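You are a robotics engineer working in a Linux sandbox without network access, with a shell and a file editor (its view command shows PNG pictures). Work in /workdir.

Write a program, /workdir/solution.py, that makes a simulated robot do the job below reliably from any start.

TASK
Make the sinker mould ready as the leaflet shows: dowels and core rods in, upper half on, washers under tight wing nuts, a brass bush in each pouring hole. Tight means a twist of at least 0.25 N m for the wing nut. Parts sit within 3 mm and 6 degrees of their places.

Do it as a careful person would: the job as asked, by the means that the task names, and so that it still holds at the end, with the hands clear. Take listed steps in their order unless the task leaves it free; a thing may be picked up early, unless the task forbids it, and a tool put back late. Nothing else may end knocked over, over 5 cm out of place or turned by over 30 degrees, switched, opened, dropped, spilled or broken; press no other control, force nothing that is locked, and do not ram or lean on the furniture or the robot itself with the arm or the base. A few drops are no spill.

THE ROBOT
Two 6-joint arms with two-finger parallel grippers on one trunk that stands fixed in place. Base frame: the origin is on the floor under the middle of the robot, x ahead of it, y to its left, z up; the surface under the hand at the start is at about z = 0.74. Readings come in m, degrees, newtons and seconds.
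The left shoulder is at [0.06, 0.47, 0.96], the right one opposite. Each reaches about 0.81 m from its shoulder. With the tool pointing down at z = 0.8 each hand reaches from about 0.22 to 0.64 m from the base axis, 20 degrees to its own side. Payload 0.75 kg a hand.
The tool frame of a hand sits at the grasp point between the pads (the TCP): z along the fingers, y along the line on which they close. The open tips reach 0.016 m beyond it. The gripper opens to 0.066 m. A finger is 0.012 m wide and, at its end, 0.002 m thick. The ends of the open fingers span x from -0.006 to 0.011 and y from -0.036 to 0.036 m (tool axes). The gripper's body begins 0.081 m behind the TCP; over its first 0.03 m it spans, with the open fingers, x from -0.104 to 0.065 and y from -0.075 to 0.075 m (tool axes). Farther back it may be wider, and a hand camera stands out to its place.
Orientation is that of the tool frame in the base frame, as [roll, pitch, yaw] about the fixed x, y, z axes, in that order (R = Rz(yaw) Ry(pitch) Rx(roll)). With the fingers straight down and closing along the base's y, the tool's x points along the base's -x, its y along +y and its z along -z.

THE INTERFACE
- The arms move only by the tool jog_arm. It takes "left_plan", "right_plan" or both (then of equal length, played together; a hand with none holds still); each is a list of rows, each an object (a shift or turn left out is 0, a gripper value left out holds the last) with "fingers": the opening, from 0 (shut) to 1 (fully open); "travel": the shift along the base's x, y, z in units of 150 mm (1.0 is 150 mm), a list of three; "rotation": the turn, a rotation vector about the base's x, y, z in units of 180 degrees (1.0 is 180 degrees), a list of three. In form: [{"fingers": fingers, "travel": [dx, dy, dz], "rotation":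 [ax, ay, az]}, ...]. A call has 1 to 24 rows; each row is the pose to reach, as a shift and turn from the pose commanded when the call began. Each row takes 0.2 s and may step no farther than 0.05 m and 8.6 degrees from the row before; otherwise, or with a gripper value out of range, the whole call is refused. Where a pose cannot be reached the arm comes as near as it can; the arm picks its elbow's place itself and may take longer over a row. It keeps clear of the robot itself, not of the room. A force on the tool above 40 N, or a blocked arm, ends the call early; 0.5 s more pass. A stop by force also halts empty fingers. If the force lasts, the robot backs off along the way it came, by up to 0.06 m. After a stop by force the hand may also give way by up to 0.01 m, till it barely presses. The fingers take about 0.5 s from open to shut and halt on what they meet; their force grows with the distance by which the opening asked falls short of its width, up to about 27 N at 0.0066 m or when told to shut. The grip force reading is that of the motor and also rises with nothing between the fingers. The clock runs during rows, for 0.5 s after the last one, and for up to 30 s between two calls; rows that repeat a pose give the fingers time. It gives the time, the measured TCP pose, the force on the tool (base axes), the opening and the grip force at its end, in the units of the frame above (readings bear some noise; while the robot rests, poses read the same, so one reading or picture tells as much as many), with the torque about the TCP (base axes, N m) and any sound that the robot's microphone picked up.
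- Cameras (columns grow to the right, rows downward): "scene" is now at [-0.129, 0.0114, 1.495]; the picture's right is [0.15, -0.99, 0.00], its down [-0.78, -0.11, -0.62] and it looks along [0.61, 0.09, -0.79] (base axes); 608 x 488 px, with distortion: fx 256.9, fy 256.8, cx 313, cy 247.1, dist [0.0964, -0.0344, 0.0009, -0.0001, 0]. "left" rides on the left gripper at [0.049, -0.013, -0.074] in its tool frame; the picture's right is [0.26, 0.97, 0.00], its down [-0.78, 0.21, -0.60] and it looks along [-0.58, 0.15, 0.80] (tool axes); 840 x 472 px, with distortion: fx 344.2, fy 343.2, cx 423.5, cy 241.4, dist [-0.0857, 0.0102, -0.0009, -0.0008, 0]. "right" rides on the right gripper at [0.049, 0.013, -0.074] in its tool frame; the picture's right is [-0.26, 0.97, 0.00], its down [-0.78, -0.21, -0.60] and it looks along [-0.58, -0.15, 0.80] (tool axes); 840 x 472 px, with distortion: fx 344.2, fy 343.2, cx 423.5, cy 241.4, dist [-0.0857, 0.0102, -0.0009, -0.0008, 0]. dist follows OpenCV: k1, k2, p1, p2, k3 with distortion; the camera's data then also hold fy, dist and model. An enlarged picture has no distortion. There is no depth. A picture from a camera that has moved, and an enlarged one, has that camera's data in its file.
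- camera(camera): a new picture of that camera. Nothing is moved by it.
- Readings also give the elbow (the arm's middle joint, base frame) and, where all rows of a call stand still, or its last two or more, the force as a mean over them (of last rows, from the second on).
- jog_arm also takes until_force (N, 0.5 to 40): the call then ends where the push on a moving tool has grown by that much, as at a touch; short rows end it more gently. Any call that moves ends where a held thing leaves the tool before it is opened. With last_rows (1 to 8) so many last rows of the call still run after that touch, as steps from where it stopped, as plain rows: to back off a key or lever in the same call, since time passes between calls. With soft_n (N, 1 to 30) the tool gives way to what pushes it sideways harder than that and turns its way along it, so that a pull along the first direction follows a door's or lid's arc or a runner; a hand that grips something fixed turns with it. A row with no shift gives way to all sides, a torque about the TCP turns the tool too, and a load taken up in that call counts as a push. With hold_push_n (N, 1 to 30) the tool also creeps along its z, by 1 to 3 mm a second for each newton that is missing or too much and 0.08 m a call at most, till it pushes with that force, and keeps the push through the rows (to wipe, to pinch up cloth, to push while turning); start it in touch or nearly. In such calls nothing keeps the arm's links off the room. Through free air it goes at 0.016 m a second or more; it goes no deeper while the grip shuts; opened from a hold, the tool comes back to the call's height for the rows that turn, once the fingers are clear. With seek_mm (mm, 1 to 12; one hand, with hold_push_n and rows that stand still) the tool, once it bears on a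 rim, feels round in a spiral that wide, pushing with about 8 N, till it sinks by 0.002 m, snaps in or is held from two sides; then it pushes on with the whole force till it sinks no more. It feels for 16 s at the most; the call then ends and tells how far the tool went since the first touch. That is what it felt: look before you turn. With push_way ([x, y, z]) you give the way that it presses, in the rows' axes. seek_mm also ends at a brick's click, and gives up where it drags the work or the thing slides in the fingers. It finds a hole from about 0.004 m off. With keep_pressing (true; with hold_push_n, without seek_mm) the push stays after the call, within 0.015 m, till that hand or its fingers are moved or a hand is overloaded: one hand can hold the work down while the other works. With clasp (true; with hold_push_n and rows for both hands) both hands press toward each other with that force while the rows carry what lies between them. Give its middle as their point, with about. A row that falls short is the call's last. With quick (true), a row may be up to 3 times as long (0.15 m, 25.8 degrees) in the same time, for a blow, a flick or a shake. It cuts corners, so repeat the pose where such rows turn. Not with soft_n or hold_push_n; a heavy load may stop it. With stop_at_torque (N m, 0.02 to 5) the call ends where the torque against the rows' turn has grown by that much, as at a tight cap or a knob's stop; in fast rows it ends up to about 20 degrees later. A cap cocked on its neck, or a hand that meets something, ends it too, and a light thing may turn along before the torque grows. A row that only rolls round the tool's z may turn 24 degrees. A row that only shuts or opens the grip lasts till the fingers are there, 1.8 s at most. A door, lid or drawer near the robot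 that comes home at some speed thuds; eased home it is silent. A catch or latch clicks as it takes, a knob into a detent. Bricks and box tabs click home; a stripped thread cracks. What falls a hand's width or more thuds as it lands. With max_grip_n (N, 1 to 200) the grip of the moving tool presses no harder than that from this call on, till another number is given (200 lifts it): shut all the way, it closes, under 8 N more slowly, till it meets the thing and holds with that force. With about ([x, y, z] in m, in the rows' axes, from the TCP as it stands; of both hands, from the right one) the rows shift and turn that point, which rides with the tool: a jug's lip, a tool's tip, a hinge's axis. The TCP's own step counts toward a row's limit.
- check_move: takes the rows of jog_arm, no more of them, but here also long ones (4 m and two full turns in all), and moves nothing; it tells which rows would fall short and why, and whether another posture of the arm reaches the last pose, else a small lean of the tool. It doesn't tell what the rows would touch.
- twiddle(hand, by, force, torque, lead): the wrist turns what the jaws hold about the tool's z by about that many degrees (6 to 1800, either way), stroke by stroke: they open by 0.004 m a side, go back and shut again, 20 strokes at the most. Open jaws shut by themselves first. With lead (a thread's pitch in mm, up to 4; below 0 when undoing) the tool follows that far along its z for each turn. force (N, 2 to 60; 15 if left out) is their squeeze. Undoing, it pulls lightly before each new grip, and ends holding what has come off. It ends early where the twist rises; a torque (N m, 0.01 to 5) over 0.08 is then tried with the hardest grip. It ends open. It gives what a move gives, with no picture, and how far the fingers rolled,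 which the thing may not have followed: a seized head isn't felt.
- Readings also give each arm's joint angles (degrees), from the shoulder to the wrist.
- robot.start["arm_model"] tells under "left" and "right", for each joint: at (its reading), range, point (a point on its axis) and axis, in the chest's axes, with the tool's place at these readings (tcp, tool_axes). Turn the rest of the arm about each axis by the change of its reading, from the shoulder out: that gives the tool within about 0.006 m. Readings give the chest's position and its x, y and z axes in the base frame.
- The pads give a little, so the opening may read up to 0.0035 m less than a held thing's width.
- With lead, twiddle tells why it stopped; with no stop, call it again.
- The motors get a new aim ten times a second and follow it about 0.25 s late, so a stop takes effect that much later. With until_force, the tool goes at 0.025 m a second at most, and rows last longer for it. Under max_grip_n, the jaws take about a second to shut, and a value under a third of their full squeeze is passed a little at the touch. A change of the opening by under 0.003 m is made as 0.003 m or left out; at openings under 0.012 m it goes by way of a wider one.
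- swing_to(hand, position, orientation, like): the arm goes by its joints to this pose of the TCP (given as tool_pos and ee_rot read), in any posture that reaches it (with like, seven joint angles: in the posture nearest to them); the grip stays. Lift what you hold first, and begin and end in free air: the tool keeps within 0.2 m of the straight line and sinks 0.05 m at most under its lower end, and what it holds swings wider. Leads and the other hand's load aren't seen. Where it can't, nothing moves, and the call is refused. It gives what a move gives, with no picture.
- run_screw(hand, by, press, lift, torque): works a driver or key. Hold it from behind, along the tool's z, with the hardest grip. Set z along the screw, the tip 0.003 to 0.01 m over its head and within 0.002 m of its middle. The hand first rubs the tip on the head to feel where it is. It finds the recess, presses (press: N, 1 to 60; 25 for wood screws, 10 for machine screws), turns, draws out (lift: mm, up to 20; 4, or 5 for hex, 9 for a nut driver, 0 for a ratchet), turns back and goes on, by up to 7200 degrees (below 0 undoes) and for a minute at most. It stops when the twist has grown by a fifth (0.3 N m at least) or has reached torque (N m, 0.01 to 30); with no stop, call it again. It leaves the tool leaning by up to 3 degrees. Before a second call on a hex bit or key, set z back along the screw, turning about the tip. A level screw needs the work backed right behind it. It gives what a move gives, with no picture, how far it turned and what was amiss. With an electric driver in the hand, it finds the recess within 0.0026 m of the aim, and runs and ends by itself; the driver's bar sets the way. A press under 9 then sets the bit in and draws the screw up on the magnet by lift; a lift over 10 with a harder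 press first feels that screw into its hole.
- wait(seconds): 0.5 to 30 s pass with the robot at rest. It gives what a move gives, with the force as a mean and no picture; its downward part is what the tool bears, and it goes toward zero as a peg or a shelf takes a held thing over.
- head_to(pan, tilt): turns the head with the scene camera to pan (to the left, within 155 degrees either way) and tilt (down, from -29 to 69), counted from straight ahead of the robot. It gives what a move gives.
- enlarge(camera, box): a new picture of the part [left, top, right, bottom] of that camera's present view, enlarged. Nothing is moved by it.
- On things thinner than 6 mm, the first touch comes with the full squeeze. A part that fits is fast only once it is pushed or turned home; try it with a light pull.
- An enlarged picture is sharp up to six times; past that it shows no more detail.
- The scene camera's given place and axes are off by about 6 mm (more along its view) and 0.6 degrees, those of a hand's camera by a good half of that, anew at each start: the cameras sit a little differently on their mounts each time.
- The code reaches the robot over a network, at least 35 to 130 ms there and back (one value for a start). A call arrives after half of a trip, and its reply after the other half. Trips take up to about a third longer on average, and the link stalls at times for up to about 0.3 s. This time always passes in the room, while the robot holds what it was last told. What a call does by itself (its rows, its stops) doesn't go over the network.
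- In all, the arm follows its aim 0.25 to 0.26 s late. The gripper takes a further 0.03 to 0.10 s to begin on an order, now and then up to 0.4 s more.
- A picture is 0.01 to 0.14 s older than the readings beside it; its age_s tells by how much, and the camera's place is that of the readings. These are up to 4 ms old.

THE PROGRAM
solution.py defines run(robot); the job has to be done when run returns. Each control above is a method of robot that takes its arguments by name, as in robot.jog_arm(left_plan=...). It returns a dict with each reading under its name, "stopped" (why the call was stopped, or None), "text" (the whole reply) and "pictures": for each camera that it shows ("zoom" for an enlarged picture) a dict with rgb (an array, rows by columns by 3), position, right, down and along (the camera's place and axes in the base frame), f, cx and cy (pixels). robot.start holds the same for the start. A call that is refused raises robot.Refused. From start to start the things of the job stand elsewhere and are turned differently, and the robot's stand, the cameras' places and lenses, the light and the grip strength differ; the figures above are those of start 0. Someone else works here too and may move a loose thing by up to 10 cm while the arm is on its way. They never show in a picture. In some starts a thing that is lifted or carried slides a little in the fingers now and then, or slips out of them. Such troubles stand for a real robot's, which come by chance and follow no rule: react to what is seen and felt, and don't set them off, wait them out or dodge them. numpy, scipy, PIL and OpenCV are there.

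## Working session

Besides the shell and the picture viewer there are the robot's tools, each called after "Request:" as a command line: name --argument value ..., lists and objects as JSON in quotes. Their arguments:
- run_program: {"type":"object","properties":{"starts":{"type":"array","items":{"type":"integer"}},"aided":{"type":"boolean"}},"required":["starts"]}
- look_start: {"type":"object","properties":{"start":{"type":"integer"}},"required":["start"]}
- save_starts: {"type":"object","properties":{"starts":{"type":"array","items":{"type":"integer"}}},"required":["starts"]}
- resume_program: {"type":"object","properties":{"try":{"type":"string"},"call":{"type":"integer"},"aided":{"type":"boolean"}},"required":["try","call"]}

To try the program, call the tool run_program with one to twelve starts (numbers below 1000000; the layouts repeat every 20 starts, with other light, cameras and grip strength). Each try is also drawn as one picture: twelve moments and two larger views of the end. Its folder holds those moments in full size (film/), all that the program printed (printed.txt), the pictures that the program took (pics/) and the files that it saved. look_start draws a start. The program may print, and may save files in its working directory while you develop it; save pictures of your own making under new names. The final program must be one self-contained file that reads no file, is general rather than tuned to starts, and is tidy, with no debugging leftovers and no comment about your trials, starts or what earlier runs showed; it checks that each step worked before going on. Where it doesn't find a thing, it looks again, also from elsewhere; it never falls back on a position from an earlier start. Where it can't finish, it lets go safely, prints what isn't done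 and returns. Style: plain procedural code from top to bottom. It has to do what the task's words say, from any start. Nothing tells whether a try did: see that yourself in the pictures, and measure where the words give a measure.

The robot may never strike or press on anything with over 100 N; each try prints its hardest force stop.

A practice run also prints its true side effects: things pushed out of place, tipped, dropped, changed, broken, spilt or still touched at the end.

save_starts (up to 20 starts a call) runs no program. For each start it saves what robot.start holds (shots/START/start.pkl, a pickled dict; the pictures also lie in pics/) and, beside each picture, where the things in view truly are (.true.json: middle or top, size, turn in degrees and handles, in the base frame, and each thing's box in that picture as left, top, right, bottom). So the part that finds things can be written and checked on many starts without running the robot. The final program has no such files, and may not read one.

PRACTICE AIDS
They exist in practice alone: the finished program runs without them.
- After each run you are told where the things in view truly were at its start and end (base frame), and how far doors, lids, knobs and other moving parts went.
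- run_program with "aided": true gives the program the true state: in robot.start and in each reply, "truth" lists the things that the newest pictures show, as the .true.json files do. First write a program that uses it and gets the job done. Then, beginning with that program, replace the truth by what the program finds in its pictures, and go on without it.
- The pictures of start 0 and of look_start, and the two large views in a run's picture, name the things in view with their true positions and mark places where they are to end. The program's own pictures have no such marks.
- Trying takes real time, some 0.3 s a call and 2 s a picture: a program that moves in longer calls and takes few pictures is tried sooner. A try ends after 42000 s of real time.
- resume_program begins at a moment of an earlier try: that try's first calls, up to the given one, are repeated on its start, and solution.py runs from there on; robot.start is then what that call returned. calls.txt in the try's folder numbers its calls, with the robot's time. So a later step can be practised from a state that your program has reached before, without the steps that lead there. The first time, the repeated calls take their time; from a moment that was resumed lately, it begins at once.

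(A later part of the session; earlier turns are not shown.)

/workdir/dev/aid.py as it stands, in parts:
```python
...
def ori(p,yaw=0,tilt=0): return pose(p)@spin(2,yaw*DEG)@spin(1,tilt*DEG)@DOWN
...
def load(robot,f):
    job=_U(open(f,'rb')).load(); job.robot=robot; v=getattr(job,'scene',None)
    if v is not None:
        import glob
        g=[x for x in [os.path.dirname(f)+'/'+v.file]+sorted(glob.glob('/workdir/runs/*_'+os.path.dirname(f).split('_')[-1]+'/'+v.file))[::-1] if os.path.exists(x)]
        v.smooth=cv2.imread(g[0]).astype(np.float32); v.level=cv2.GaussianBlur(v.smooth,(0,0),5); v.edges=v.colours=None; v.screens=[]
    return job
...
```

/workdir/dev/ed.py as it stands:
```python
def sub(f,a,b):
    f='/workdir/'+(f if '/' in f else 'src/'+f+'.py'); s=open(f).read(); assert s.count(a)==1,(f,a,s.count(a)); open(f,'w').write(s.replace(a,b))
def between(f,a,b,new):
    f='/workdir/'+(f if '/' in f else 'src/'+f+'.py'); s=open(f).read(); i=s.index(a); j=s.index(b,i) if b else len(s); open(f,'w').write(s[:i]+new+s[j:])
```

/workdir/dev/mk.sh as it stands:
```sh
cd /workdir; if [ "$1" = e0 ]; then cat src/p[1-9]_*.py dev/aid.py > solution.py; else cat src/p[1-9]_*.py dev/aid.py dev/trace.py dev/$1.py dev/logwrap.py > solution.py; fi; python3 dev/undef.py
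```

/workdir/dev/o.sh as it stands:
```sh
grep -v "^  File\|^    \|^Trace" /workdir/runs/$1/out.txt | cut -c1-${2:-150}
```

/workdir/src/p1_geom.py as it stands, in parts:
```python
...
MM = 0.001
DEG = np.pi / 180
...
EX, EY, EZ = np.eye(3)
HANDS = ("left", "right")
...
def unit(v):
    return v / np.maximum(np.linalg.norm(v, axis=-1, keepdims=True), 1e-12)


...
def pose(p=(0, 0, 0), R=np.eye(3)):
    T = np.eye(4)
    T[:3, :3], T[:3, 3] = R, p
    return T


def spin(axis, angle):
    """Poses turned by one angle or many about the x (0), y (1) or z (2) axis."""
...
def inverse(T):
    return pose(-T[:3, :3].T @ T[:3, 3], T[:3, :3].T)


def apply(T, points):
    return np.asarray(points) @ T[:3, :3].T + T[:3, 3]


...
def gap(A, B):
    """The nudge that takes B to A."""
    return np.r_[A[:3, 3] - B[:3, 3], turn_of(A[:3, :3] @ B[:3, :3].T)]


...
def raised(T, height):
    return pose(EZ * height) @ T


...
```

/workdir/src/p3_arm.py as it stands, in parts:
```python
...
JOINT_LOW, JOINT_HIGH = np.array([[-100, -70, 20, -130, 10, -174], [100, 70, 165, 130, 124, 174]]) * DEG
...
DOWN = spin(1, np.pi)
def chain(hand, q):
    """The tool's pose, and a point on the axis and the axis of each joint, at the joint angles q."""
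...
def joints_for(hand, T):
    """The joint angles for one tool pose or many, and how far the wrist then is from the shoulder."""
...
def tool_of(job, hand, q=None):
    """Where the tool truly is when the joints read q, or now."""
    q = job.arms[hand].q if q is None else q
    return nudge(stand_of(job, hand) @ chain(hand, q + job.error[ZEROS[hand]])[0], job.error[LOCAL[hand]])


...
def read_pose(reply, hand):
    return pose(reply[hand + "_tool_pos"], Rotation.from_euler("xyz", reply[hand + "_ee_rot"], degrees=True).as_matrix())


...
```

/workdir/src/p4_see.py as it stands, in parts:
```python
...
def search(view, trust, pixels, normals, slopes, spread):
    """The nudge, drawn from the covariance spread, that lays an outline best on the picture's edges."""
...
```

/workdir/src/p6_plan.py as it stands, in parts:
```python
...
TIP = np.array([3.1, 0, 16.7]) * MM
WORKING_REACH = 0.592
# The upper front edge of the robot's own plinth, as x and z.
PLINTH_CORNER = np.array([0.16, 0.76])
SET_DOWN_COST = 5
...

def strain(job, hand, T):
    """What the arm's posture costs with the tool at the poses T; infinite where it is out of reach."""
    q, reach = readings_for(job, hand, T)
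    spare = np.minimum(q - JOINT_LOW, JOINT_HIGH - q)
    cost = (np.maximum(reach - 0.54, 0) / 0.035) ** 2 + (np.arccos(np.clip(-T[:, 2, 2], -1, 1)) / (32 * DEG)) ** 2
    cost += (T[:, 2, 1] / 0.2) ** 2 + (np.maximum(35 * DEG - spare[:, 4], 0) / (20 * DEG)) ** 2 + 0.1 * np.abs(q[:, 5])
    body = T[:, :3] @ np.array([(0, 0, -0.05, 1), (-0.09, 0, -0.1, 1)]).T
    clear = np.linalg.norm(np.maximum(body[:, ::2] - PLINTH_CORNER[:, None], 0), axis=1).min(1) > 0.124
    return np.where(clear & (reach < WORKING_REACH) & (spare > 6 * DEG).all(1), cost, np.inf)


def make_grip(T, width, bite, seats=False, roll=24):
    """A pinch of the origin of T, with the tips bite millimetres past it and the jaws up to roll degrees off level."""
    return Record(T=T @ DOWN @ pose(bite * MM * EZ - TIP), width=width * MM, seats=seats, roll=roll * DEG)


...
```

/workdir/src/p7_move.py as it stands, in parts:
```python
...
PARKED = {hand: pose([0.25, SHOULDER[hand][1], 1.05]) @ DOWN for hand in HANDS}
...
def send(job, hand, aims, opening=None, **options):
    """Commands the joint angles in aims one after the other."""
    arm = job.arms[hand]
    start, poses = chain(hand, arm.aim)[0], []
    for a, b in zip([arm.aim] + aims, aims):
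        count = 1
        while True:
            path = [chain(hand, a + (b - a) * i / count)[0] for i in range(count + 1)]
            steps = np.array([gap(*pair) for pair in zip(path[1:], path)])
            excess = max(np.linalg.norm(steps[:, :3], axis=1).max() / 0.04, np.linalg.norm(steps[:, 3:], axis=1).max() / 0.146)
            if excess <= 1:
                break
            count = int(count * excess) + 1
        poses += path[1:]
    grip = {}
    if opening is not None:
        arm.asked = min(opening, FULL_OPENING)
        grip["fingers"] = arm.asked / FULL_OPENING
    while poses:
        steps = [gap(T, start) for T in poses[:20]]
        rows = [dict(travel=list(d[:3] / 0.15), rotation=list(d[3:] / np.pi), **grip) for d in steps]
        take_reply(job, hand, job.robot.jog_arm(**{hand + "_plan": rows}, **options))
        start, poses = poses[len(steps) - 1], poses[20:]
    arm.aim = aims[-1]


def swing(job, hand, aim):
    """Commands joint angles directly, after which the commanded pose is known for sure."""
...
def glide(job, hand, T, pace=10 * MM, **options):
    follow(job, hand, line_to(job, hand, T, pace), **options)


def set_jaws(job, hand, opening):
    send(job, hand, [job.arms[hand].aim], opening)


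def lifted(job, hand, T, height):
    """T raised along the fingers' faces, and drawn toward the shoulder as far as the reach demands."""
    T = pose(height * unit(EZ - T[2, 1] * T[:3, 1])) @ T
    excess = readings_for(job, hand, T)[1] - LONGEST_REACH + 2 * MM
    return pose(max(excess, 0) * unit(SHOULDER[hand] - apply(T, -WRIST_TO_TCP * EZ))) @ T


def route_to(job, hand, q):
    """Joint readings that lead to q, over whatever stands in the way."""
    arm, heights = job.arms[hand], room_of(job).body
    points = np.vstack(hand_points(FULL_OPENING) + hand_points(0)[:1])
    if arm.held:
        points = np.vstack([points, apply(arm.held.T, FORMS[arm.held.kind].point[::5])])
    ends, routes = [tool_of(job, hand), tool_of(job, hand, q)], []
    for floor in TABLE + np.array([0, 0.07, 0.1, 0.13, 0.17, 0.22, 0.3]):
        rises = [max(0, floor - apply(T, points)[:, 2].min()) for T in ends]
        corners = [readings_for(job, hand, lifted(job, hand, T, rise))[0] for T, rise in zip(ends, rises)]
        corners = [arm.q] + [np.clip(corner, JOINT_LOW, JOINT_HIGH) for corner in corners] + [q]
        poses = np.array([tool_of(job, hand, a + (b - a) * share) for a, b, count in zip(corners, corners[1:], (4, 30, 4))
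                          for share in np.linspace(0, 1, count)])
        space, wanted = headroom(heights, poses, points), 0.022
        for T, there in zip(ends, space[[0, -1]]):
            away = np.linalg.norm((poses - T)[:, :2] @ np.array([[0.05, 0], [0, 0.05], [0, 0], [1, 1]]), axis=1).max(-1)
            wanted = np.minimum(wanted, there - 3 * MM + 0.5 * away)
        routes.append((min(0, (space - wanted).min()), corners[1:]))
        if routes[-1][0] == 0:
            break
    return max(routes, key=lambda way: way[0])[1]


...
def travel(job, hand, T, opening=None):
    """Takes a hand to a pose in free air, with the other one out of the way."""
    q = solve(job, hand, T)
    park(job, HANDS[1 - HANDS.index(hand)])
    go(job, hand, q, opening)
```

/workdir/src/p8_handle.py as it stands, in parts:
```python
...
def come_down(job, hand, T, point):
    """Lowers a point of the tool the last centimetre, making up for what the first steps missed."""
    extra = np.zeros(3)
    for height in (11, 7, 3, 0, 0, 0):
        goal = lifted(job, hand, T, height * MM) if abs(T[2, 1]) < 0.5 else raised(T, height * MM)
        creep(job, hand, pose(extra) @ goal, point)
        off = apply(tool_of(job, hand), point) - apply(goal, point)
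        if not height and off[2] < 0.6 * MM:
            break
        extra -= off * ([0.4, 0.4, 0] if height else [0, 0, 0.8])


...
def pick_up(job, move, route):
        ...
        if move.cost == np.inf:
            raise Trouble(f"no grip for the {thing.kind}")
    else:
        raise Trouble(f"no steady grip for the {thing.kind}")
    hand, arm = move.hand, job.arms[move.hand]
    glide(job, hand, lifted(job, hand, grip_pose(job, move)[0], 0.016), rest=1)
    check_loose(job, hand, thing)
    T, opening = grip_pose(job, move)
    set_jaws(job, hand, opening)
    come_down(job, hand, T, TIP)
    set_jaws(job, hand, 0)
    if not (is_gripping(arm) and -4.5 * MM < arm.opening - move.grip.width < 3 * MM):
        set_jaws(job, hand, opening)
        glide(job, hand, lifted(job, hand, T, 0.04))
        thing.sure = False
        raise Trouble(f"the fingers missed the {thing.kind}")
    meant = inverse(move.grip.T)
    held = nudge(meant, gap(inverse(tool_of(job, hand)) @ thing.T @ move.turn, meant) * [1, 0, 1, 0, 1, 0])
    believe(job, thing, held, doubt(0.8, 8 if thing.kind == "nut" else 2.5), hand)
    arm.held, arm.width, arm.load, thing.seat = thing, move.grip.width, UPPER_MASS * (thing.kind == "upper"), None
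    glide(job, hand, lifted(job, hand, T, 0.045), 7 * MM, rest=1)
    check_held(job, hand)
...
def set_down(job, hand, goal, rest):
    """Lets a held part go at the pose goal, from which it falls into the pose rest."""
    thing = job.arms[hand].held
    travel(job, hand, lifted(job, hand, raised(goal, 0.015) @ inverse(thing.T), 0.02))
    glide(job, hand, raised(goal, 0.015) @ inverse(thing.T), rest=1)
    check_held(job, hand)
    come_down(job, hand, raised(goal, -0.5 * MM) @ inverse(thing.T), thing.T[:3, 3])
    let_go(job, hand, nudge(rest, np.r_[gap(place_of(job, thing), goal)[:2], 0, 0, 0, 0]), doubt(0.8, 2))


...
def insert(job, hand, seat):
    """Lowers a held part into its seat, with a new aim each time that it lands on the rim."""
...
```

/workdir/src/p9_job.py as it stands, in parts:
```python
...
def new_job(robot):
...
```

Request:
resume_program --try "021_start55" --call 431 --aided true

```text
start 55: the program ran to its end; ended at 635 s after 14 calls; force stops 0; side effects: mould nut is still touched; picture: runs/027_start55/film.png
truly, at the start (base frame, m): sinker mould base middle [0.398, 0.07, 0.77], turned 95.0 degrees; core rod middle [0.366, 0.441, 0.758], turned -163.0 degrees; brass sprue bush middle [0.462, 0.439, 0.763], turned 139.0 degrees; core rod middle [0.477, 0.533, 0.751], turned -5.0 degrees; brass sprue bush middle [0.573, 0.482, 0.751], turned 88.0 degrees; core rod middle [0.389, 0.37, 0.758], turned -91.0 degrees; brass sprue bush middle [0.499, 0.369, 0.765], turned -91.0 degrees; core rod middle [0.388, 0.324, 0.758], turned -91.0 degrees; brass sprue bush middle [0.412, 0.416, 0.763], turned -3.0 degrees; core rod middle [0.388, 0.278, 0.758], turned -91.0 degrees; brass sprue bush middle [0.411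, 0.453, 0.763], turned -179.0 degrees; upper mould half middle [0.501, -0.226, 0.76], turned -87.0 degrees; steel dowel middle [0.347, -0.311, 0.767], turned -63.0 degrees; thick washer middle [0.367, -0.142, 0.761], turned -87.0 degrees; steel dowel middle [0.444, -0.19, 0.767], turned 66.0 degrees; thick washer middle [0.37, -0.202, 0.761], turned -87.0 degrees
truly, at the end (base frame, m): sinker mould base middle [0.362, 0.048, 0.77], turned 111.0 degrees; core rod middle [0.383, -0.017, 0.772], turned 110.0 degrees; brass sprue bush middle [0.462, 0.439, 0.763], turned 139.0 degrees; core rod middle [0.335, 0.11, 0.772], turned 110.0 degrees; brass sprue bush middle [0.573, 0.482, 0.751], turned 88.0 degrees; core rod middle [0.347, 0.078, 0.772], turned 110.0 degrees; brass sprue bush middle [0.499, 0.369, 0.765], turned -91.0 degrees; core rod middle [0.371, 0.015, 0.772], turned 110.0 degrees; brass sprue bush middle [0.412, 0.416, 0.763], turned -3.0 degrees; core rod middle [0.359, 0.046, 0.772], turned 110.0 degrees; brass sprue bush middle [0.411, 0.453, 0.763], turned -179.0 degrees; upper mould half middle [0.346, 0.041, 0.78], turned 110.0 degrees; thick washer middle [0.382, -0.058, 0.79], turned -88.0 degrees; steel dowel middle [0.3, 0.12, 0.772], turned 167.0 degrees; thick washer middle [0.308, 0.141, 0.79], turned 142.0 degrees; wing nut middle [0.306, 0.013, 0.852], turned 95.0 degrees
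```

```bash
cd /workdir; bash dev/o.sh 027_start55 230
```

```text
[0] PICK nut [448.9, -288.1, 760.7] up [-0.02, 1.0, 0.03] right grip 20 cost 31.3/0.2
[2]   see nut  0.73 w162 [-0.3, 1.3, 0.1, -3.2, -2.4, 0.8] err[5.6, 6.2, 0.8] tilt 87/90
[4]   see nut  0.70 w152 [0.1, 0.0, -0.3, -1.4, -1.8, -0.9] err[5.8, 6.2, 0.6] tilt 86/90
[5]   jaws 19.4 -> 19.6 N 0.1
[11]   jaws 0.0 -> 9.7 N 32.8
[13]   see nut held 0.74 w121 [0.3, 0.0, -0.5, -1.9, 3.3, -0.7] err[5.2, 6.0, 1.2] tilt 88/88
[13] SET DOWN [359.1, 30.7, 800.5] [-0.   0.5  0.9] q [ 77.  50.  84. -84.  56.  41.]
<run_path>.Trouble: the right arm stopped: out of reach
```

```bash
cd /workdir; python3 - <<'E'
import sys; sys.path.insert(0,'dev')
from replay import *
L=pickle.load(open('runs/027_start55/log.pkl','rb'))
print(L[-1][2]['text']); print(len(L[-1][1]['right_plan']))
E
```

```text
time: 634.7
left_tool_pos: [0.2459, 0.4694, 1.0498]
left_ee_rot: [-179.7, -0.1, -179.8]
left_wrist_force: [0.9, -0.5, -0.1]
left_moment: [0.0, -0.01, 0.01]
left_opening: 0.0228
left_finger_force: 0.1
left_joint angles: [-0.1, -33.0, 0.0, 121.9, 0.3, 91.2, 0.0]
left_elbow: [-0.0541, 0.4699, 1.2438]
right_tool_pos: [0.2928, 0.0177, 0.8576]
right_ee_rot: [-117.4, 1.0, -83.3]
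right_wrist_force: [0.7, -10.8, 5.8]
right_moment: [0.04, 0.41, 0.26]
right_opening: 0.0097
right_finger_force: 33.1
right_joint angles: [83.1, 41.2, 0.0, 89.8, -76.7, 62.3, 35.3]
right_elbow: [0.0889, -0.2289, 1.1461]
right hand out of reach, approached as far as the arm can: row 16 (row 16: the arm would meet the robot's body; short by 0.012 m and 2.0 degrees)
right joints allow a turn about the tool's z of: [0.0, 0.0]
chest position: [-0.0001, 0.0002, 0.9601]
chest axes: [[1.0, 0.0, 0.0], [0.0, 1.0, 0.0], [0.0, 0.0, 1.0]]
head pan, tilt: [-0.1, 51.9]
19
```

View /workdir/runs/027_start55/film.png

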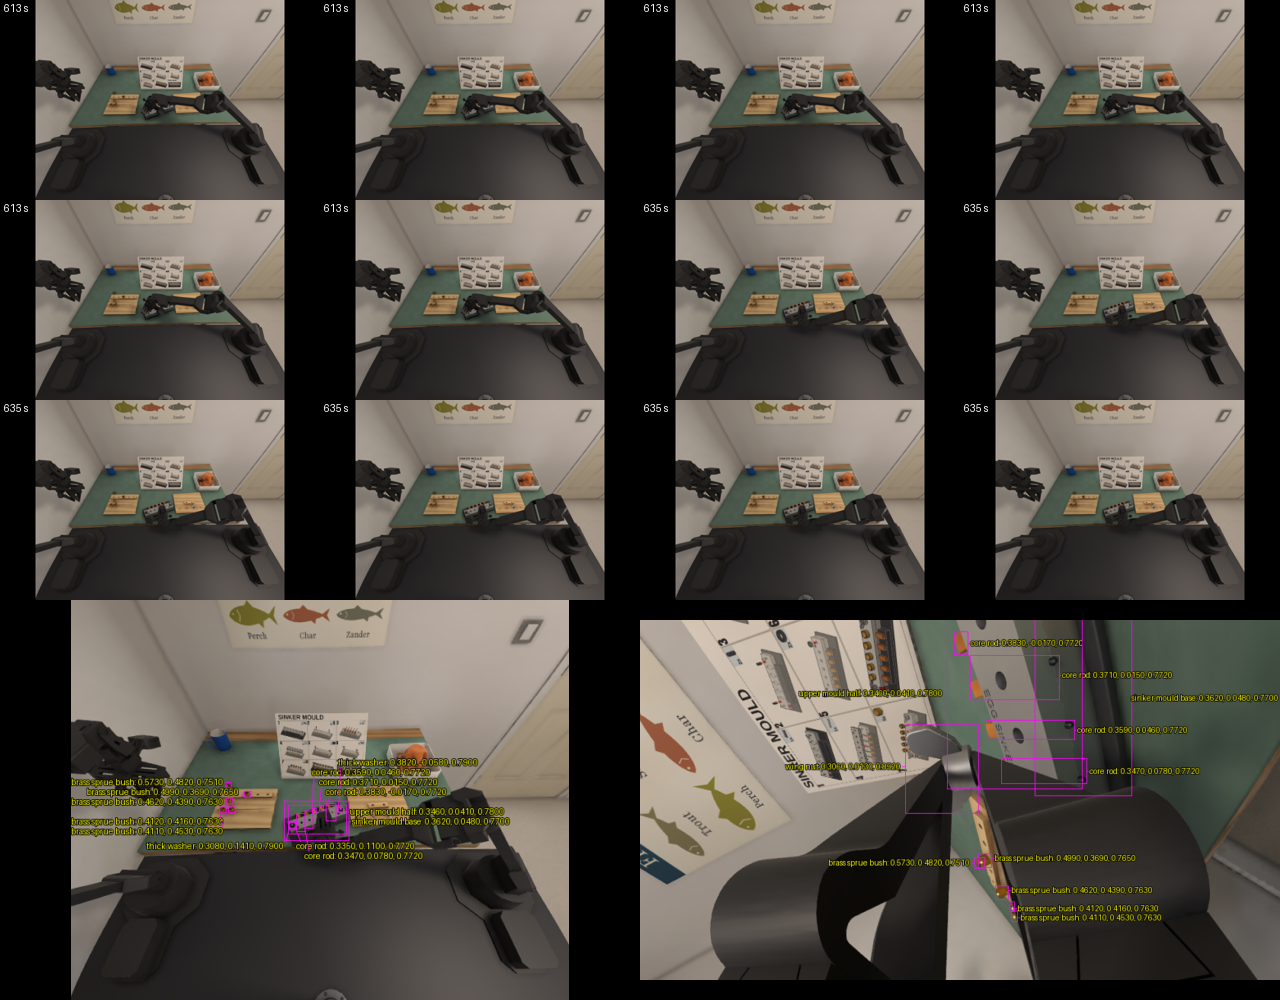

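```bash
cd /workdir; cat > dev/e9.py <<'E'
def screw_on(): pass
def run(robot):
    job=new_job(robot); rng=np.random.default_rng(1); out=[]
    for h in HANDS: job.arms[h].way=np.zeros(6); swing(job,h,joints_for(h,PARKED[h])[0])
    h='right'; T0=ori([.36,-.1,1.0],0,0); swing(job,h,joints_for(h,T0)[0])
    while len(out)<400:
        T=pose([rng.uniform(.24,.42),rng.uniform(-.2,.2),rng.uniform(.78,.96)])@spin(2,rng.uniform(-1,1))@spin(1,-rng.uniform(35,65)*DEG)@spin(2,rng.choice([0,1,2,3,1,3])*np.pi/2+rng.normal()*.2)@DOWN
        q,reach=joints_for(h,T); w=apply(T,[0,0,-.2])
        if reach>.595 or np.any(q<JOINT_LOW) or np.any(q>JOINT_HIGH) or w[0]>.21: continue
        q0=joints_for(h,T0)[0]; ds=[gap(chain(h,q0+(q-q0)*i/8)[0],T0) for i in range(1,9)]
        try: r=robot.check_move(right_plan=[dict(travel=list(d[:3]/.15),rotation=list(d[3:]/np.pi)) for d in ds])['text']
        except robot.Refused as e: r='REF '+str(e)
        out.append((T,q,r))
    pickle.dump(out,open('chk.pkl','wb'))
E
bash dev/mk.sh e9
```

```text
(no output)
```

Request:
run_program --starts '[0]'

```text
start 0: the program ran to its end; ended at 29 s after 403 calls; force stops 0; side effects: none; picture: runs/028_start0/film.png
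truly, at the start (base frame, m): sinker mould base middle [0.445, 0.026, 0.77], turned 43.0 degrees; core rod middle [0.491, 0.478, 0.746], turned 18.0 degrees; brass sprue bush middle [0.304, 0.347, 0.751], turned -91.0 degrees; core rod middle [0.394, 0.361, 0.758], turned -90.0 degrees; brass sprue bush middle [0.354, 0.472, 0.751], turned -179.0 degrees; core rod middle [0.394, 0.315, 0.758], turned -90.0 degrees; brass sprue bush middle [0.505, 0.315, 0.765], turned -90.0 degrees; core rod middle [0.394, 0.269, 0.758], turned -90.0 degrees; brass sprue bush middle [0.382, 0.416, 0.763], turned -97.0 degrees; core rod middle [0.394, 0.223, 0.758], turned -90.0 degrees; brass sprue bush middle [0.318, 0.294, 0.751], turned -61.0 degrees; upper mould half middle [0.505, -0.275, 0.76], turned -90.0 degrees; steel dowel middle [0.32, -0.318, 0.755], turned 95.0 degrees; thick washer middle [0.375, -0.185, 0.761], turned -90.0 degrees; steel dowel middle [0.455, -0.308, 0.767], turned 59.0 degrees; thick washer middle [0.375, -0.245, 0.761], turned -90.0 degrees
truly, at the end (base frame, m): sinker mould base middle [0.445, 0.026, 0.77], turned 43.0 degrees; core rod middle [0.491, 0.478, 0.746], turned 18.0 degrees; brass sprue bush middle [0.304, 0.347, 0.751], turned -91.0 degrees; core rod middle [0.394, 0.361, 0.758], turned -90.0 degrees; brass sprue bush middle [0.354, 0.472, 0.751], turned -179.0 degrees; core rod middle [0.394, 0.315, 0.758], turned -90.0 degrees; brass sprue bush middle [0.505, 0.315, 0.765], turned -90.0 degrees; core rod middle [0.394, 0.269, 0.758], turned -90.0 degrees; brass sprue bush middle [0.382, 0.416, 0.763], turned -97.0 degrees; core rod middle [0.394, 0.223, 0.758], turned -90.0 degrees; brass sprue bush middle [0.318, 0.294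, 0.751], turned -61.0 degrees; upper mould half middle [0.505, -0.275, 0.76], turned -90.0 degrees; steel dowel middle [0.32, -0.318, 0.755], turned 95.0 degrees; thick washer middle [0.375, -0.185, 0.761], turned -90.0 degrees; steel dowel middle [0.455, -0.308, 0.767], turned 59.0 degrees; thick washer middle [0.375, -0.245, 0.761], turned -90.0 degrees
```

```bash
cd /workdir; python3 - <<'E'
import sys; sys.path.insert(0,'dev')
from replay import *
import re,collections
D=pickle.load(open('runs/028_start0/chk.pkl','rb'))+pickle.load(open('runs/023_start0/chk.pkl','rb'))
print(collections.Counter(re.sub(r'[-\d.]+','#',d[2])[:170] for d in D).most_common(8))
E
```

```text
[('every row is in reach', 387), ('right hand would fall short: row #, #, # (row #: joint # at its end (# is at the shoulder); short by # m and # degrees; another posture of the arm reaches the last pose)', 61), ("right hand would fall short: row # (row #: the arm would meet the robot's body; short by # m and # degrees; no clear posture reaches the last pose from here; it does with", 56), ('right hand would fall short: row # (row #: joint # at its end (# is at the shoulder); short by # m and # degrees; another posture of the arm reaches the last pose)', 42), ('right hand would fall short: row #, # (row #: joint # at its end (# is at the shoulder); short by # m and # degrees; another posture of the arm reaches the last pose)', 24), ("right hand would fall short: row #, # (row #: the arm would meet the robot's body; short by # m and # degrees; no clear posture reaches the last pose from here; it does w", 17), ('right hand would fall short: row #, #, # (row #: joint # at its end (# is at the shoulder); short by # m and # degrees; no clear posture reaches the last pose from here; ', 14), ('right hand would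 fall short: row # (row #: joint # at its end (# is at the shoulder); short by # m and # degrees; no clear posture reaches the last pose from here; it doe', 11)]
```

```bash
cd /workdir; python3 - <<'E'
import sys; sys.path.insert(0,'dev')
from replay import *
from scipy.optimize import differential_evolution
D=pickle.load(open('runs/028_start0/chk.pkl','rb'))+pickle.load(open('runs/023_start0/chk.pkl','rb'))
J=[d for d in D if 'joint' in d[2] and 'body' not in d[2]]
import re,collections
print(collections.Counter(re.search(r'joint (\d)',d[2]).group(1) for d in J))
print([(d[1]/DEG).round().tolist() for d in J[:12]]); print(J[0][2])
D=[d for d in D if 'body' in d[2] or 'every' in d[2]]
T=np.array([d[0] for d in D]); bad=np.array(['body' in d[2] for d in D]); print(len(D),bad.sum())
def dist(p,cx,cz):
    P=T[:,:3]@np.r_[p,1]; return np.hypot(np.maximum(P[:,0]-cx,0),np.maximum(P[:,2]-cz,0))
old=np.minimum(dist([0,0,-.05],.16,.76),dist([-.09,0,-.1],.16,.76)); print('old rule misses',(bad&(old>.12)).sum(),'false',(~bad&(old<=.12)).sum())
def rule(v):
    return np.min([dist([v[2],0,v[3]],*v[:2]),dist([v[4],0,v[5]],*v[:2])+v[6],dist([0,v[7],v[8]],*v[:2])+v[9],dist([0,-v[7],v[8]],*v[:2])+v[9]],0)
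def f(v):
    d=rule(v); r=d[bad].max(); return (~bad&(d<=r)).sum()+np.maximum(r-d[~bad],0).sum()*30
R=differential_evolution(f,[(.05,.25),(.7,.85),(-.05,.05),(-.2,0),(-.12,0),(-.2,0),(-.05,.08),(0,.1),(-.2,0),(-.05,.08)],seed=0,maxiter=400,popsize=20,polish=False)
d=rule(R.x); r=d[bad].max(); print(R.x.round(3).tolist(),r,(~bad&(d<=r)).sum())
E
```

```text
Counter({'6': 144, '2': 20, '4': 4})
[[74.0, 41.0, 100.0, -94.0, 34.0, -45.0], [83.0, 35.0, 74.0, -46.0, 65.0, -89.0], [74.0, 48.0, 82.0, -89.0, 30.0, -161.0], [72.0, 36.0, 120.0, -107.0, 46.0, -105.0], [72.0, 11.0, 139.0, -127.0, 42.0, -130.0], [81.0, 50.0, 79.0, -46.0, 76.0, -138.0], [73.0, 25.0, 121.0, -105.0, 25.0, -138.0], [76.0, 54.0, 68.0, -68.0, 74.0, -159.0], [66.0, 10.0, 122.0, -69.0, 43.0, -172.0], [79.0, 27.0, 92.0, -49.0, 95.0, -151.0], [81.0, 53.0, 57.0, -44.0, 55.0, -87.0], [69.0, 11.0, 133.0, -91.0, 40.0, -58.0]]
right hand would fall short: row 8 (row 8: joint 6 at its end (1 is at the shoulder); short by 0.012 m and 60.0 degrees; no clear posture reaches the last pose from here; it does with the tool turned by [18.0, 5.0, 23.0] degrees about the base axes)
483 96
old rule misses 5 false 42
[0.128, 0.795, -0.017, -0.146, -0.119, -0.114, 0.063, 0.021, -0.066, -0.002] 0.10801657387191528 3
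```

```bash
cd /workdir; python3 - <<'E'
import sys; sys.path.insert(0,'dev')
from replay import *
from scipy.optimize import differential_evolution
D=pickle.load(open('runs/028_start0/chk.pkl','rb'))+pickle.load(open('runs/023_start0/chk.pkl','rb'))
D=[d for d in D if 'body' in d[2] or 'every' in d[2]]
T=np.array([d[0] for d in D]); bad=np.array(['body' in d[2] for d in D])
def dist(p,cx,cz):
    P=T[:,:3]@np.r_[p,1]; return np.hypot(np.maximum(P[:,0]-cx,0),np.maximum(P[:,2]-cz,0))
def rule(v): return np.min([dist([v[i],0,v[i+1]],*v[:2]) for i in (2,4,6)],0)
def f(v):
    d=rule(v); r=d[bad].max(); return (~bad&(d<=r)).sum()+np.maximum(r-d[~bad],0).sum()*30
for seed in (0,1):
    R=differential_evolution(f,[(.05,.25),(.7,.85),(-.05,.05),(-.1,0),(-.12,0),(-.2,0),(-.05,.05),(-.25,-.1)],seed=seed,maxiter=400,popsize=20,polish=False)
    d=rule(R.x); r=d[bad].max(); print(R.x.round(3).tolist(),r,(~bad&(d<=r)).sum())
for v in ([.13,.79,0,-.06,-.06,-.11,-.015,-.15],[.13,.78,0,-.06,-.06,-.12,0,-.16]):
    d=rule(v); r=d[bad].max(); print(v,r,(~bad&(d<=r)).sum(),(~bad&(d<=r+.008)).sum())
E
```

```text
[0.168, 0.822, -0.006, -0.073, -0.032, -0.104, -0.018, -0.239] 0.08034142160608568 14
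[0.169, 0.822, -0.007, -0.073, -0.032, -0.104, -0.028, -0.102] 0.07955048627240636 14
[0.13, 0.79, 0, -0.06, -0.06, -0.11, -0.015, -0.15] 0.12918487324301106 46 67
[0.13, 0.78, 0, -0.06, -0.06, -0.12, 0, -0.16] 0.13675346225852134 48 69
```

```bash
cd /workdir; python3 - <<'E'
import sys; sys.path.insert(0,'dev')
from ed import *
between('p6_plan','    body = T[:, :3] @','def make_grip','''    return np.where((plinth_room(T) > 0) & (reach < WORKING_REACH) & (spare > 6 * DEG).all(1), cost, np.inf)


''')
sub('p6_plan','def strain(','''def plinth_room(T):
    """How much room the gripper has at the poses T before the robot takes it to meet its own plinth."""
    body = T[:, :3] @ np.array([(-0.006, 0, -0.073, 1), (-0.032, 0, -0.104, 1)]).T
    return np.linalg.norm(np.maximum(body[:, ::2] - PLINTH_CORNER[:, None], 0), axis=1).min(1) - 0.095


def strain(''')
sub('p6_plan','np.array([0.16, 0.76])','np.array([0.168, 0.822])')
sub('p7_move','''    """T raised along the fingers' faces, and drawn toward the shoulder as far as the reach demands."""
    T = pose(height * unit(EZ - T[2, 1] * T[:3, 1])) @ T''','''    """T raised, at first along the fingers' faces, and drawn toward the shoulder as far as the reach demands."""
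    T = pose(height * EZ + min(height, 0.02) * (unit(EZ - T[2, 1] * T[:3, 1]) - EZ)) @ T''')
sub('p7_move','routes.append((min(0, (space - wanted).min()), corners[1:]))','routes.append((min(0, (space - wanted).min(), plinth_room(poses).min() + 5 * MM), corners[1:]))')
sub('p8_handle','goal = lifted(job, hand, T, height * MM) if abs(T[2, 1]) < 0.5 else raised(T, height * MM)','goal = lifted(job, hand, T, height * MM)')
sub('p8_handle','travel(job, hand, lifted(job, hand, raised(goal, 0.015) @ inverse(thing.T), 0.02))','travel(job, hand, lifted(job, hand, goal @ inverse(thing.T), 0.04))')
sub('p8_handle','glide(job, hand, raised(goal, 0.015) @ inverse(thing.T), rest=1)','glide(job, hand, lifted(job, hand, goal @ inverse(thing.T), 0.018), rest=1)')
E
bash dev/mk.sh e8
```

```text
(no output)
```

Request:
resume_program --try "021_start55" --call 431 --aided true

```text
start 55: the program ran to its end; ended at 660 s after 30 calls; force stops 0; side effects: none; picture: runs/029_start55/film.png
truly, at the start (base frame, m): sinker mould base middle [0.398, 0.07, 0.77], turned 95.0 degrees; core rod middle [0.366, 0.441, 0.758], turned -163.0 degrees; brass sprue bush middle [0.462, 0.439, 0.763], turned 139.0 degrees; core rod middle [0.477, 0.533, 0.751], turned -5.0 degrees; brass sprue bush middle [0.573, 0.482, 0.751], turned 88.0 degrees; core rod middle [0.389, 0.37, 0.758], turned -91.0 degrees; brass sprue bush middle [0.499, 0.369, 0.765], turned -91.0 degrees; core rod middle [0.388, 0.324, 0.758], turned -91.0 degrees; brass sprue bush middle [0.412, 0.416, 0.763], turned -3.0 degrees; core rod middle [0.388, 0.278, 0.758], turned -91.0 degrees; brass sprue bush middle [0.411, 0.453, 0.763], turned -179.0 degrees; upper mould half middle [0.501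, -0.226, 0.76], turned -87.0 degrees; steel dowel middle [0.347, -0.311, 0.767], turned -63.0 degrees; thick washer middle [0.367, -0.142, 0.761], turned -87.0 degrees; steel dowel middle [0.444, -0.19, 0.767], turned 66.0 degrees; thick washer middle [0.37, -0.202, 0.761], turned -87.0 degrees
truly, at the end (base frame, m): sinker mould base middle [0.362, 0.048, 0.77], turned 111.0 degrees; core rod middle [0.383, -0.017, 0.772], turned 110.0 degrees; core rod middle [0.335, 0.11, 0.772], turned 110.0 degrees; brass sprue bush middle [0.573, 0.482, 0.751], turned 88.0 degrees; core rod middle [0.347, 0.078, 0.772], turned 110.0 degrees; brass sprue bush middle [0.499, 0.369, 0.765], turned -91.0 degrees; core rod middle [0.371, 0.015, 0.772], turned 110.0 degrees; brass sprue bush middle [0.412, 0.416, 0.763], turned -3.0 degrees; core rod middle [0.359, 0.047, 0.772], turned 111.0 degrees; brass sprue bush middle [0.411, 0.453, 0.763], turned -179.0 degrees; upper mould half middle [0.346, 0.042, 0.78], turned 111.0 degrees; steel dowel middle [0.363, -0.047, 0.772], turned 47.0 degrees; thick washer middle [0.383, -0.057, 0.79], turned -87.0 degrees; steel dowel middle [0.3, 0.12, 0.772], turned 167.0 degrees; thick washer middle [0.308, 0.141, 0.79], turned 143.0 degrees; wing nut middle [0.401, 0.046, 0.777], turned -128.0 degrees
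```

```bash
cd /workdir; bash dev/o.sh 029_start55 230
```

```text
[0] PICK nut [448.9, -288.1, 760.7] up [-0.02, 1.0, 0.03] right grip 20 cost 31.4/0.2
[2]   see nut  0.73 w162 [-0.3, 1.3, 0.1, -3.3, -2.4, 0.6] err[5.6, 6.2, 0.9] tilt 87/90
[4]   see nut  0.69 w154 [0.1, -0.0, -0.1, -2.4, -2.6, -0.9] err[5.7, 6.1, 0.7] tilt 86/90
[5]   jaws 19.4 -> 19.6 N 0.1
[10]   jaws 0.0 -> 9.7 N 33.1
[12]   see nut held 0.72 w119 [0.2, -0.2, -0.7, 0.9, -0.7, -1.0] err[5.7, 6.6, -0.2] tilt 85/85
[12] SET DOWN [359.1, 29.1, 800.5] [-0.   0.5  0.9] q [ 78.  58.  65. -66.  72.  31.]
[15]   see nut held 0.70 w119 [0.1, 0.1, -0.2, -0.0, -0.3, 0.0] err[2.1, 5.2, 0.0] tilt 30/30
[22]   jaws 16.4 -> 16.1 N 0.1
[24]   see nut  NOT SEEN [0.0, 0.0, 0.0, 0.0, 0.0, 0.0] err[-47.6, -15.9, 21.0] tilt 0/18
[28] inspect nut False [353.4, 30.1, 798.0] 
[28] PICK nut [353.4, 30.1, 798.0] up [-0.0, 0.0, 1.0] left grip 0 cost 0.4/0.1
[30]   see nut  NOT SEEN [0.0, 0.0, 0.0, 0.0, 0.0, 0.0] 
<run_path>.Trouble: the nut is not where it was
```

```bash
cd /workdir; python3 - <<'E'
import sys; sys.path.insert(0,'dev')
from replay import *
a=[cv2.imread(f'runs/029_start55/v{i}.jpg') for i in (15,24)]
cv2.imwrite('m.png',np.vstack(a))
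L=pickle.load(open('runs/029_start55/log.pkl','rb')); job=load(None,glob.glob('runs/029_start55/c2*.pkl')[0])
for i,(n,k,d) in enumerate(L[14:25]):
    s=''
    if 'right_tool_pos' in d:
        T=inverse(job.base.T)@tool_of(job,'right',joints_for('right',read_pose(d,'right'))[0]); s=(apply(T,TIP)/MM).round(1),T[2,:3].round(2),d['right_opening'],d['right_wrist_force']
    print(i+14,n,s,[(t['centre'],t['yaw'],t['tilt']) for t in d.get('truth',[]) if 'wing' in t['name']])
E
```

```text
14 jog_arm (array([-10.6,  27.1,  67.2]), array([-0.03, -0.86, -0.51]), 0.0097, [-2.4, -9.5, 4.0]) [([0.341, 0.028, 0.812], 80.0, 30), ([0.373, -0.266, 0.76], -147.0, 90)]
15 enlarge  [([0.341, 0.028, 0.812], 80.0, 30)]
16 swing_to (array([-13.4,  22.5,  61.6]), array([-0.03, -0.85, -0.52]), 0.0097, [1.6, 9.3, -3.0]) [([0.347, 0.027, 0.806], 81.0, 31)]
17 swing_to (array([-15.8,  19.4,  60.6]), array([-0.03, -0.85, -0.52]), 0.0097, [1.2, 8.1, -1.1]) [([0.35, 0.026, 0.805], 81.0, 31)]
18 swing_to (array([-17.9,  17.9,  56. ]), array([-0.03, -0.85, -0.52]), 0.0097, [1.6, 9.2, -1.6]) [([0.353, 0.024, 0.801], 81.0, 31)]
19 swing_to (array([-19.3,  15.8,  55.9]), array([-0.03, -0.85, -0.52]), 0.0097, [-1.5, 1.4, -0.3]) [([0.355, 0.024, 0.801], 81.0, 31)]
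20 swing_to (array([-19.3,  14.4,  56.1]), array([-0.03, -0.86, -0.52]), 0.0097, [-0.2, 11.0, 1.4]) [([0.356, 0.024, 0.801], 82.0, 31)]
21 swing_to (array([-19.3,  14.4,  56.1]), array([-0.03, -0.85, -0.52]), 0.0097, [-0.5, 5.2, 1.2]) [([0.356, 0.024, 0.801], 82.0, 31)]
22 jog_arm (array([-19.1,  13.2,  57.4]), array([-0.04, -0.85, -0.52]), 0.0161, [1.2, 8.0, 1.8]) [([0.355, 0.023, 0.8], 84.0, 27)]
23 jog_arm (array([-10.8,  29. ,  86.5]), array([-0.03, -0.86, -0.51]), 0.0167, [3.6, 13.6, -7.0]) [([0.401, 0.046, 0.777], -128.0, 18)]
24 enlarge  [([0.401, 0.046, 0.777], -128.0, 18)]
```

View /workdir/m.png

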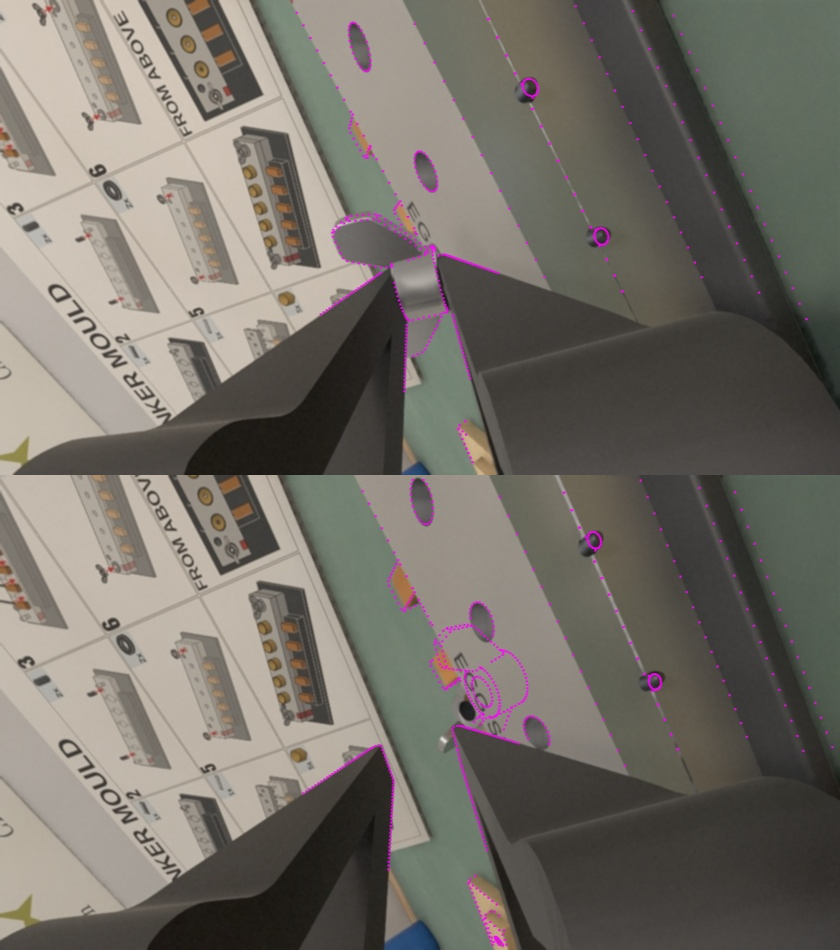

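```bash
cd /workdir; python3 - <<'E'
import sys; sys.path.insert(0,'dev')
from ed import *
between('p7_move','def lifted','    excess =','''def is_rolled(T):
    return abs(T[2, 1]) > 0.6


def lifted(job, hand, T, height):
    """T raised along the fingers' faces, and drawn toward the shoulder as far as the reach demands."""
    T = pose(height * (EZ if is_rolled(T) else unit(EZ - T[2, 1] * T[:3, 1]))) @ T
''')
sub('p8_handle','''    set_jaws(job, hand, opening)
    glide(job, hand, lifted(job, hand, T, 0.04), 7 * MM, rest=1)
    thing.sure''','''    set_jaws(job, hand, opening)
    if is_rolled(T):
        T = pose(T[:3, 2] * [-0.026, -0.026, -0.002]) @ T
        glide(job, hand, T, 7 * MM, rest=1)
    glide(job, hand, lifted(job, hand, T, 0.04), 7 * MM, rest=1)
    thing.sure''')
E
bash dev/mk.sh e8
```

```text
(no output)
```

Request:
resume_program --try "021_start55" --call 431 --aided true

```text
start 55: the program ran to its end; ended at 758 s after 94 calls; force stops 0; side effects: none; picture: runs/030_start55/film.png
truly, at the start (base frame, m): sinker mould base middle [0.398, 0.07, 0.77], turned 95.0 degrees; core rod middle [0.366, 0.441, 0.758], turned -163.0 degrees; brass sprue bush middle [0.462, 0.439, 0.763], turned 139.0 degrees; core rod middle [0.477, 0.533, 0.751], turned -5.0 degrees; brass sprue bush middle [0.573, 0.482, 0.751], turned 88.0 degrees; core rod middle [0.389, 0.37, 0.758], turned -91.0 degrees; brass sprue bush middle [0.499, 0.369, 0.765], turned -91.0 degrees; core rod middle [0.388, 0.324, 0.758], turned -91.0 degrees; brass sprue bush middle [0.412, 0.416, 0.763], turned -3.0 degrees; core rod middle [0.388, 0.278, 0.758], turned -91.0 degrees; brass sprue bush middle [0.411, 0.453, 0.763], turned -179.0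 degrees; upper mould half middle [0.501, -0.226, 0.76], turned -87.0 degrees; steel dowel middle [0.347, -0.311, 0.767], turned -63.0 degrees; thick washer middle [0.367, -0.142, 0.761], turned -87.0 degrees; steel dowel middle [0.444, -0.19, 0.767], turned 66.0 degrees; thick washer middle [0.37, -0.202, 0.761], turned -87.0 degrees
truly, at the end (base frame, m): sinker mould base middle [0.364, 0.083, 0.77], turned 104.0 degrees; core rod middle [0.376, 0.017, 0.772], turned 104.0 degrees; brass sprue bush middle [0.462, 0.439, 0.763], turned 139.0 degrees; core rod middle [0.344, 0.149, 0.772], turned 104.0 degrees; brass sprue bush middle [0.573, 0.482, 0.751], turned 88.0 degrees; core rod middle [0.352, 0.116, 0.772], turned 104.0 degrees; brass sprue bush middle [0.499, 0.369, 0.765], turned -91.0 degrees; core rod middle [0.368, 0.05, 0.772], turned 104.0 degrees; brass sprue bush middle [0.412, 0.416, 0.763], turned -3.0 degrees; core rod middle [0.36, 0.083, 0.772], turned 104.0 degrees; brass sprue bush middle [0.411, 0.453, 0.763], turned -179.0 degrees; upper mould half middle [0.347, 0.08, 0.78], turned 104.0 degrees; thick washer middle [0.372, -0.023, 0.79], turned -94.0 degrees; steel dowel middle [0.31, 0.162, 0.772], turned 149.0 degrees; thick washer middle [0.32, 0.182, 0.79], turned -155.0 degrees; wing nut middle [0.32, 0.182, 0.808], turned -4.0 degrees
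```

```bash
cd /workdir; bash dev/o.sh 030_start55 230
```

```text
[0] PICK nut [448.9, -288.1, 760.7] up [-0.02, 1.0, 0.03] right grip 20 cost 31.4/0.2
[2]   see nut  0.72 w161 [-0.3, 1.3, 0.1, -2.7, -2.6, 0.7] err[5.6, 6.2, 0.8] tilt 87/90
[4]   see nut  0.69 w147 [0.2, 0.2, -0.5, -2.0, -2.8, -1.6] err[5.9, 6.4, 0.3] tilt 85/90
[5]   jaws 19.4 -> 19.6 N 0.1
[11]   jaws 0.0 -> 9.7 N 32.8
[13]   see nut held 0.72 w120 [-0.1, -0.3, -1.1, 0.7, 4.5, -0.1] err[5.5, 6.2, 0.0] tilt 84/84
[13] SET DOWN [370.9, -4.1, 800.5] [-0.   0.5  0.9] q [ 76.  58.  65. -63.  77.  36.]
[16]   see nut held 0.71 w119 [0.3, 0.2, -0.4, -0.4, 0.2, -0.6] 
[23]   jaws 16.4 -> 16.0 N 0.1
[26]   see nut  0.70 w168 [-1.3, 0.8, -0.6, -1.0, 1.4, 3.4] 
[26] PICK nut [364.2, -0.3, 797.4] up [-0.03, 0.02, 1.0] left grip 0 cost 0.8/0.4
[31]   see nut  0.75 w192 [-1.2, -0.3, 1.1, -0.7, -1.6, 1.3] 
[33]   see nut  0.73 w184 [-0.0, 0.4, 0.8, 0.3, 0.2, 0.4] 
[34]   jaws 25.3 -> 25.8 N 0.1
[40]   jaws 0.0 -> 14.8 N 33.2
[42]   see nut held 0.70 w166 [-0.3, -0.2, -0.9, 1.6, 2.2, -0.8] err[1.3, 6.1, 2.6] tilt 2/2
[42] INSERT [106.0, 18.0, 62.0]
[45]   see nut held 0.71 w166 [0.2, -0.0, 0.0, 0.7, 0.7, 0.4] err[1.5, 2.6, 2.8] tilt 1/1
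[45]   see mould  0.81 w96 [0.2, -0.0, -0.0, 0.0, 0.0, 0.0] err[2.1, 4.5, -0.0] tilt 0/0
[50]   see nut held 0.71 w166 [0.0, -0.1, -0.3, 0.0, 1.1, -1.7] err[2.0, 2.6, 2.5] tilt 1/2
[50]   see mould  0.82 w74 [0.2, -0.1, -0.0, 0.0, 0.0, -0.0] err[2.3, 4.5, -0.0] tilt 0/0
[50]   misfit [[0.6, -1.4, 11.6]] F [ 5.2 -5.   0.7]
[53]   misfit [[0.1, -1.2, 13.5]] F [ 4.3 -5.9  8.2]
[56]   misfit [[0.3, -1.0, 13.7]] F [ 4.5 -4.7 10.2]
[59]   misfit [[0.3, -0.6, 13.2]] F [-9.   8.9 11.6]
[62]   misfit [[0.6, -1.0, 12.8]] F [ 3.3 -5.2 14.7]
[65]   misfit [[0.5, -0.9, 12.1]] F [ 2.  -5.3 14.6]
[68]   misfit [[0.6, -1.3, 11.1]] F [ 3.4 -6.9 14.5]
[71]   misfit [[0.2, -1.0, 10.7]] F [-7.3  8.2 13.3]
[72]   misfit [[0.7, -1.6, 8.3]] F [ 4.3 -8.1 13.5]
[73]   misfit [[0.5, -1.3, 6.2]] F [-7.7  7.9 15.4]
[74]   misfit [[1.0, -2.0, 2.4]] F [ 4.8 -7.6 13.7]
[74]   q6 -158.8 lag -0.24 M [0.3, 0.07, -0.09] F [ 4.8 -7.6 13.7] o 0.0139 tip [-1.0, 0.5, -5.8] [([0.309, 0.141, 0.81], -53.0, 0)] None
[75]   q6 -95.8 lag 0.77 M [-0.1, -0.07, 0.13] F [-0.6 -2.6 10. ] o 0.0139 tip [0.4, 2.7, -6.4] [([0.308, 0.141, 0.81], -116.0, 0)] None
[76]   q6 -31.8 lag 0.71 M [-0.08, -0.06, 0.16] F [-1.8 -0.9  7.6] o 0.0139 tip [2.5, 2.2, -6.8] [([0.308, 0.141, 0.809], -180.0, 0)] None
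[77]   q6 32.1 lag 0.83 M [0.23, 0.1, 0.06] F [ 3.4 -5.5  8. ] o 0.0139 tip [3.0, 0.0, -7.1] [([0.308, 0.141, 0.809], 117.0, 0)] None
[78]   q6 96.7 lag 0.21 M [0.2, -0.03, -0.01] F [ 1.2 -3.8  5.1] o 0.0139 tip [1.3, -1.5, -7.2] [([0.308, 0.141, 0.809], 52.0, 0)] None
[79]   q6 160.7 lag 0.23 M [0.19, -0.06, -0.02] F [ 4.5 -7.   2.5] o 0.0139 tip [-0.7, -0.5, -7.6] [([0.308, 0.141, 0.809], -12.0, 0)] None
[80]   jaws 56.0 -> 55.6 N 0.1
[81]   q6 -18.6 lag -0.39 M [0.06, 0.06, -0.01] F [ 0.7 -0.3  2.3] o 0.0556 tip [7.2, 1.3, -10.7] [([0.308, 0.141, 0.809], -12.0, 0)] None
[82]   see nut  0.57 w192 [-1.2, 1.0, 5.0, -9.4, -0.5, 13.9] err[1.3, 4.5, -1.4] tilt 11/0
[82] nut [0.3, -0.2, 5.6]
[83]   jaws 0.0 -> 15.0 N 33.0
[83]   q6 -18.8 lag -0.19 M [-0.13, 0.07, 0.07] F [-5.4  2.7  7.9] o 0.015 tip [8.9, 5.5, -11.7] [([0.309, 0.141, 0.809], -12.0, 0)] None
[84]   q6 159.7 lag 1.25 M [0.15, -0.09, 0.17] F [  6.2 -12.9  -0.9] o 0.0071 tip [-2.6, 0.1, -13.0] [([0.299, 0.146, 0.808], 148.0, 0)] None
[85]   jaws 56.0 -> 56.1 N 0.1
[86]   q6 -18.7 lag -0.33 M [-0.22, -0.24, -0.02] F [-2.6  3.9  1. ] o 0.0561 tip [8.4, 1.7, -13.2] [([0.299, 0.146, 0.808], 148.0, 0)] None
[87]   see nut  0.67 w184 [-10.9, 5.4, 2.0, 7.8, 4.8, -13.5] err[-0.5, 4.9, 1.6] tilt 2/0
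[87] nut [9.2, 8.0, 7.6]
[88]   jaws 0.0 -> 19.5 N 33.2
[88]   q6 -19.1 lag 0.03 M [0.25, 0.27, -0.02] F [-0.5 -3.7  3.6] o 0.0195 tip [7.0, 5.1, -13.2] [([0.299, 0.147, 0.808], 148.0, 0)] None
[89]   q6 160.3 lag 0.64 M [-0.17, -0.04, 0.25] F [-13.6   8.6   9.2] o 0.0195 tip [10.2, 8.6, -14.0] [([0.299, 0.147, 0.808], 3.0, 0)] None
[90]   jaws 56.0 -> 55.4 N 0.1
[91]   q6 -16.5 lag -2.57 M [-0.32, 0.0, -0.56] F [ 2.9 -7.2 -4.9] o 0.0547 tip [0.7, 1.5, -11.2] [([0.32, 0.182, 0.808], -4.0, 0)] None
[92]   see nut  NOT SEEN [0.0, 0.0, 0.0, 0.0, 0.0, 0.0] err[-21.5, -31.1, 1.6] tilt 2/0
[92] nut [9.2, 8.0, 7.6]
[93]   jaws 0.0 -> 0.0 N 25.3
[93]   q6 -19.0 lag -0.00 M [0.06, -0.01, -0.02] F [ 3.  -4.5  3.2] o 0.0 tip [6.1, 1.1, -12.0] [([0.32, 0.182, 0.808], -4.0, 0)] None
[94]   q6 160.6 lag 0.37 M [-0.14, -0.21, -0.02] F [-4.3  4.3  1.4] o 0.0 tip [5.9, -0.2, -12.7] [([0.32, 0.182, 0.808], -4.0, 0)] None
<run_path>.Trouble: enough
```

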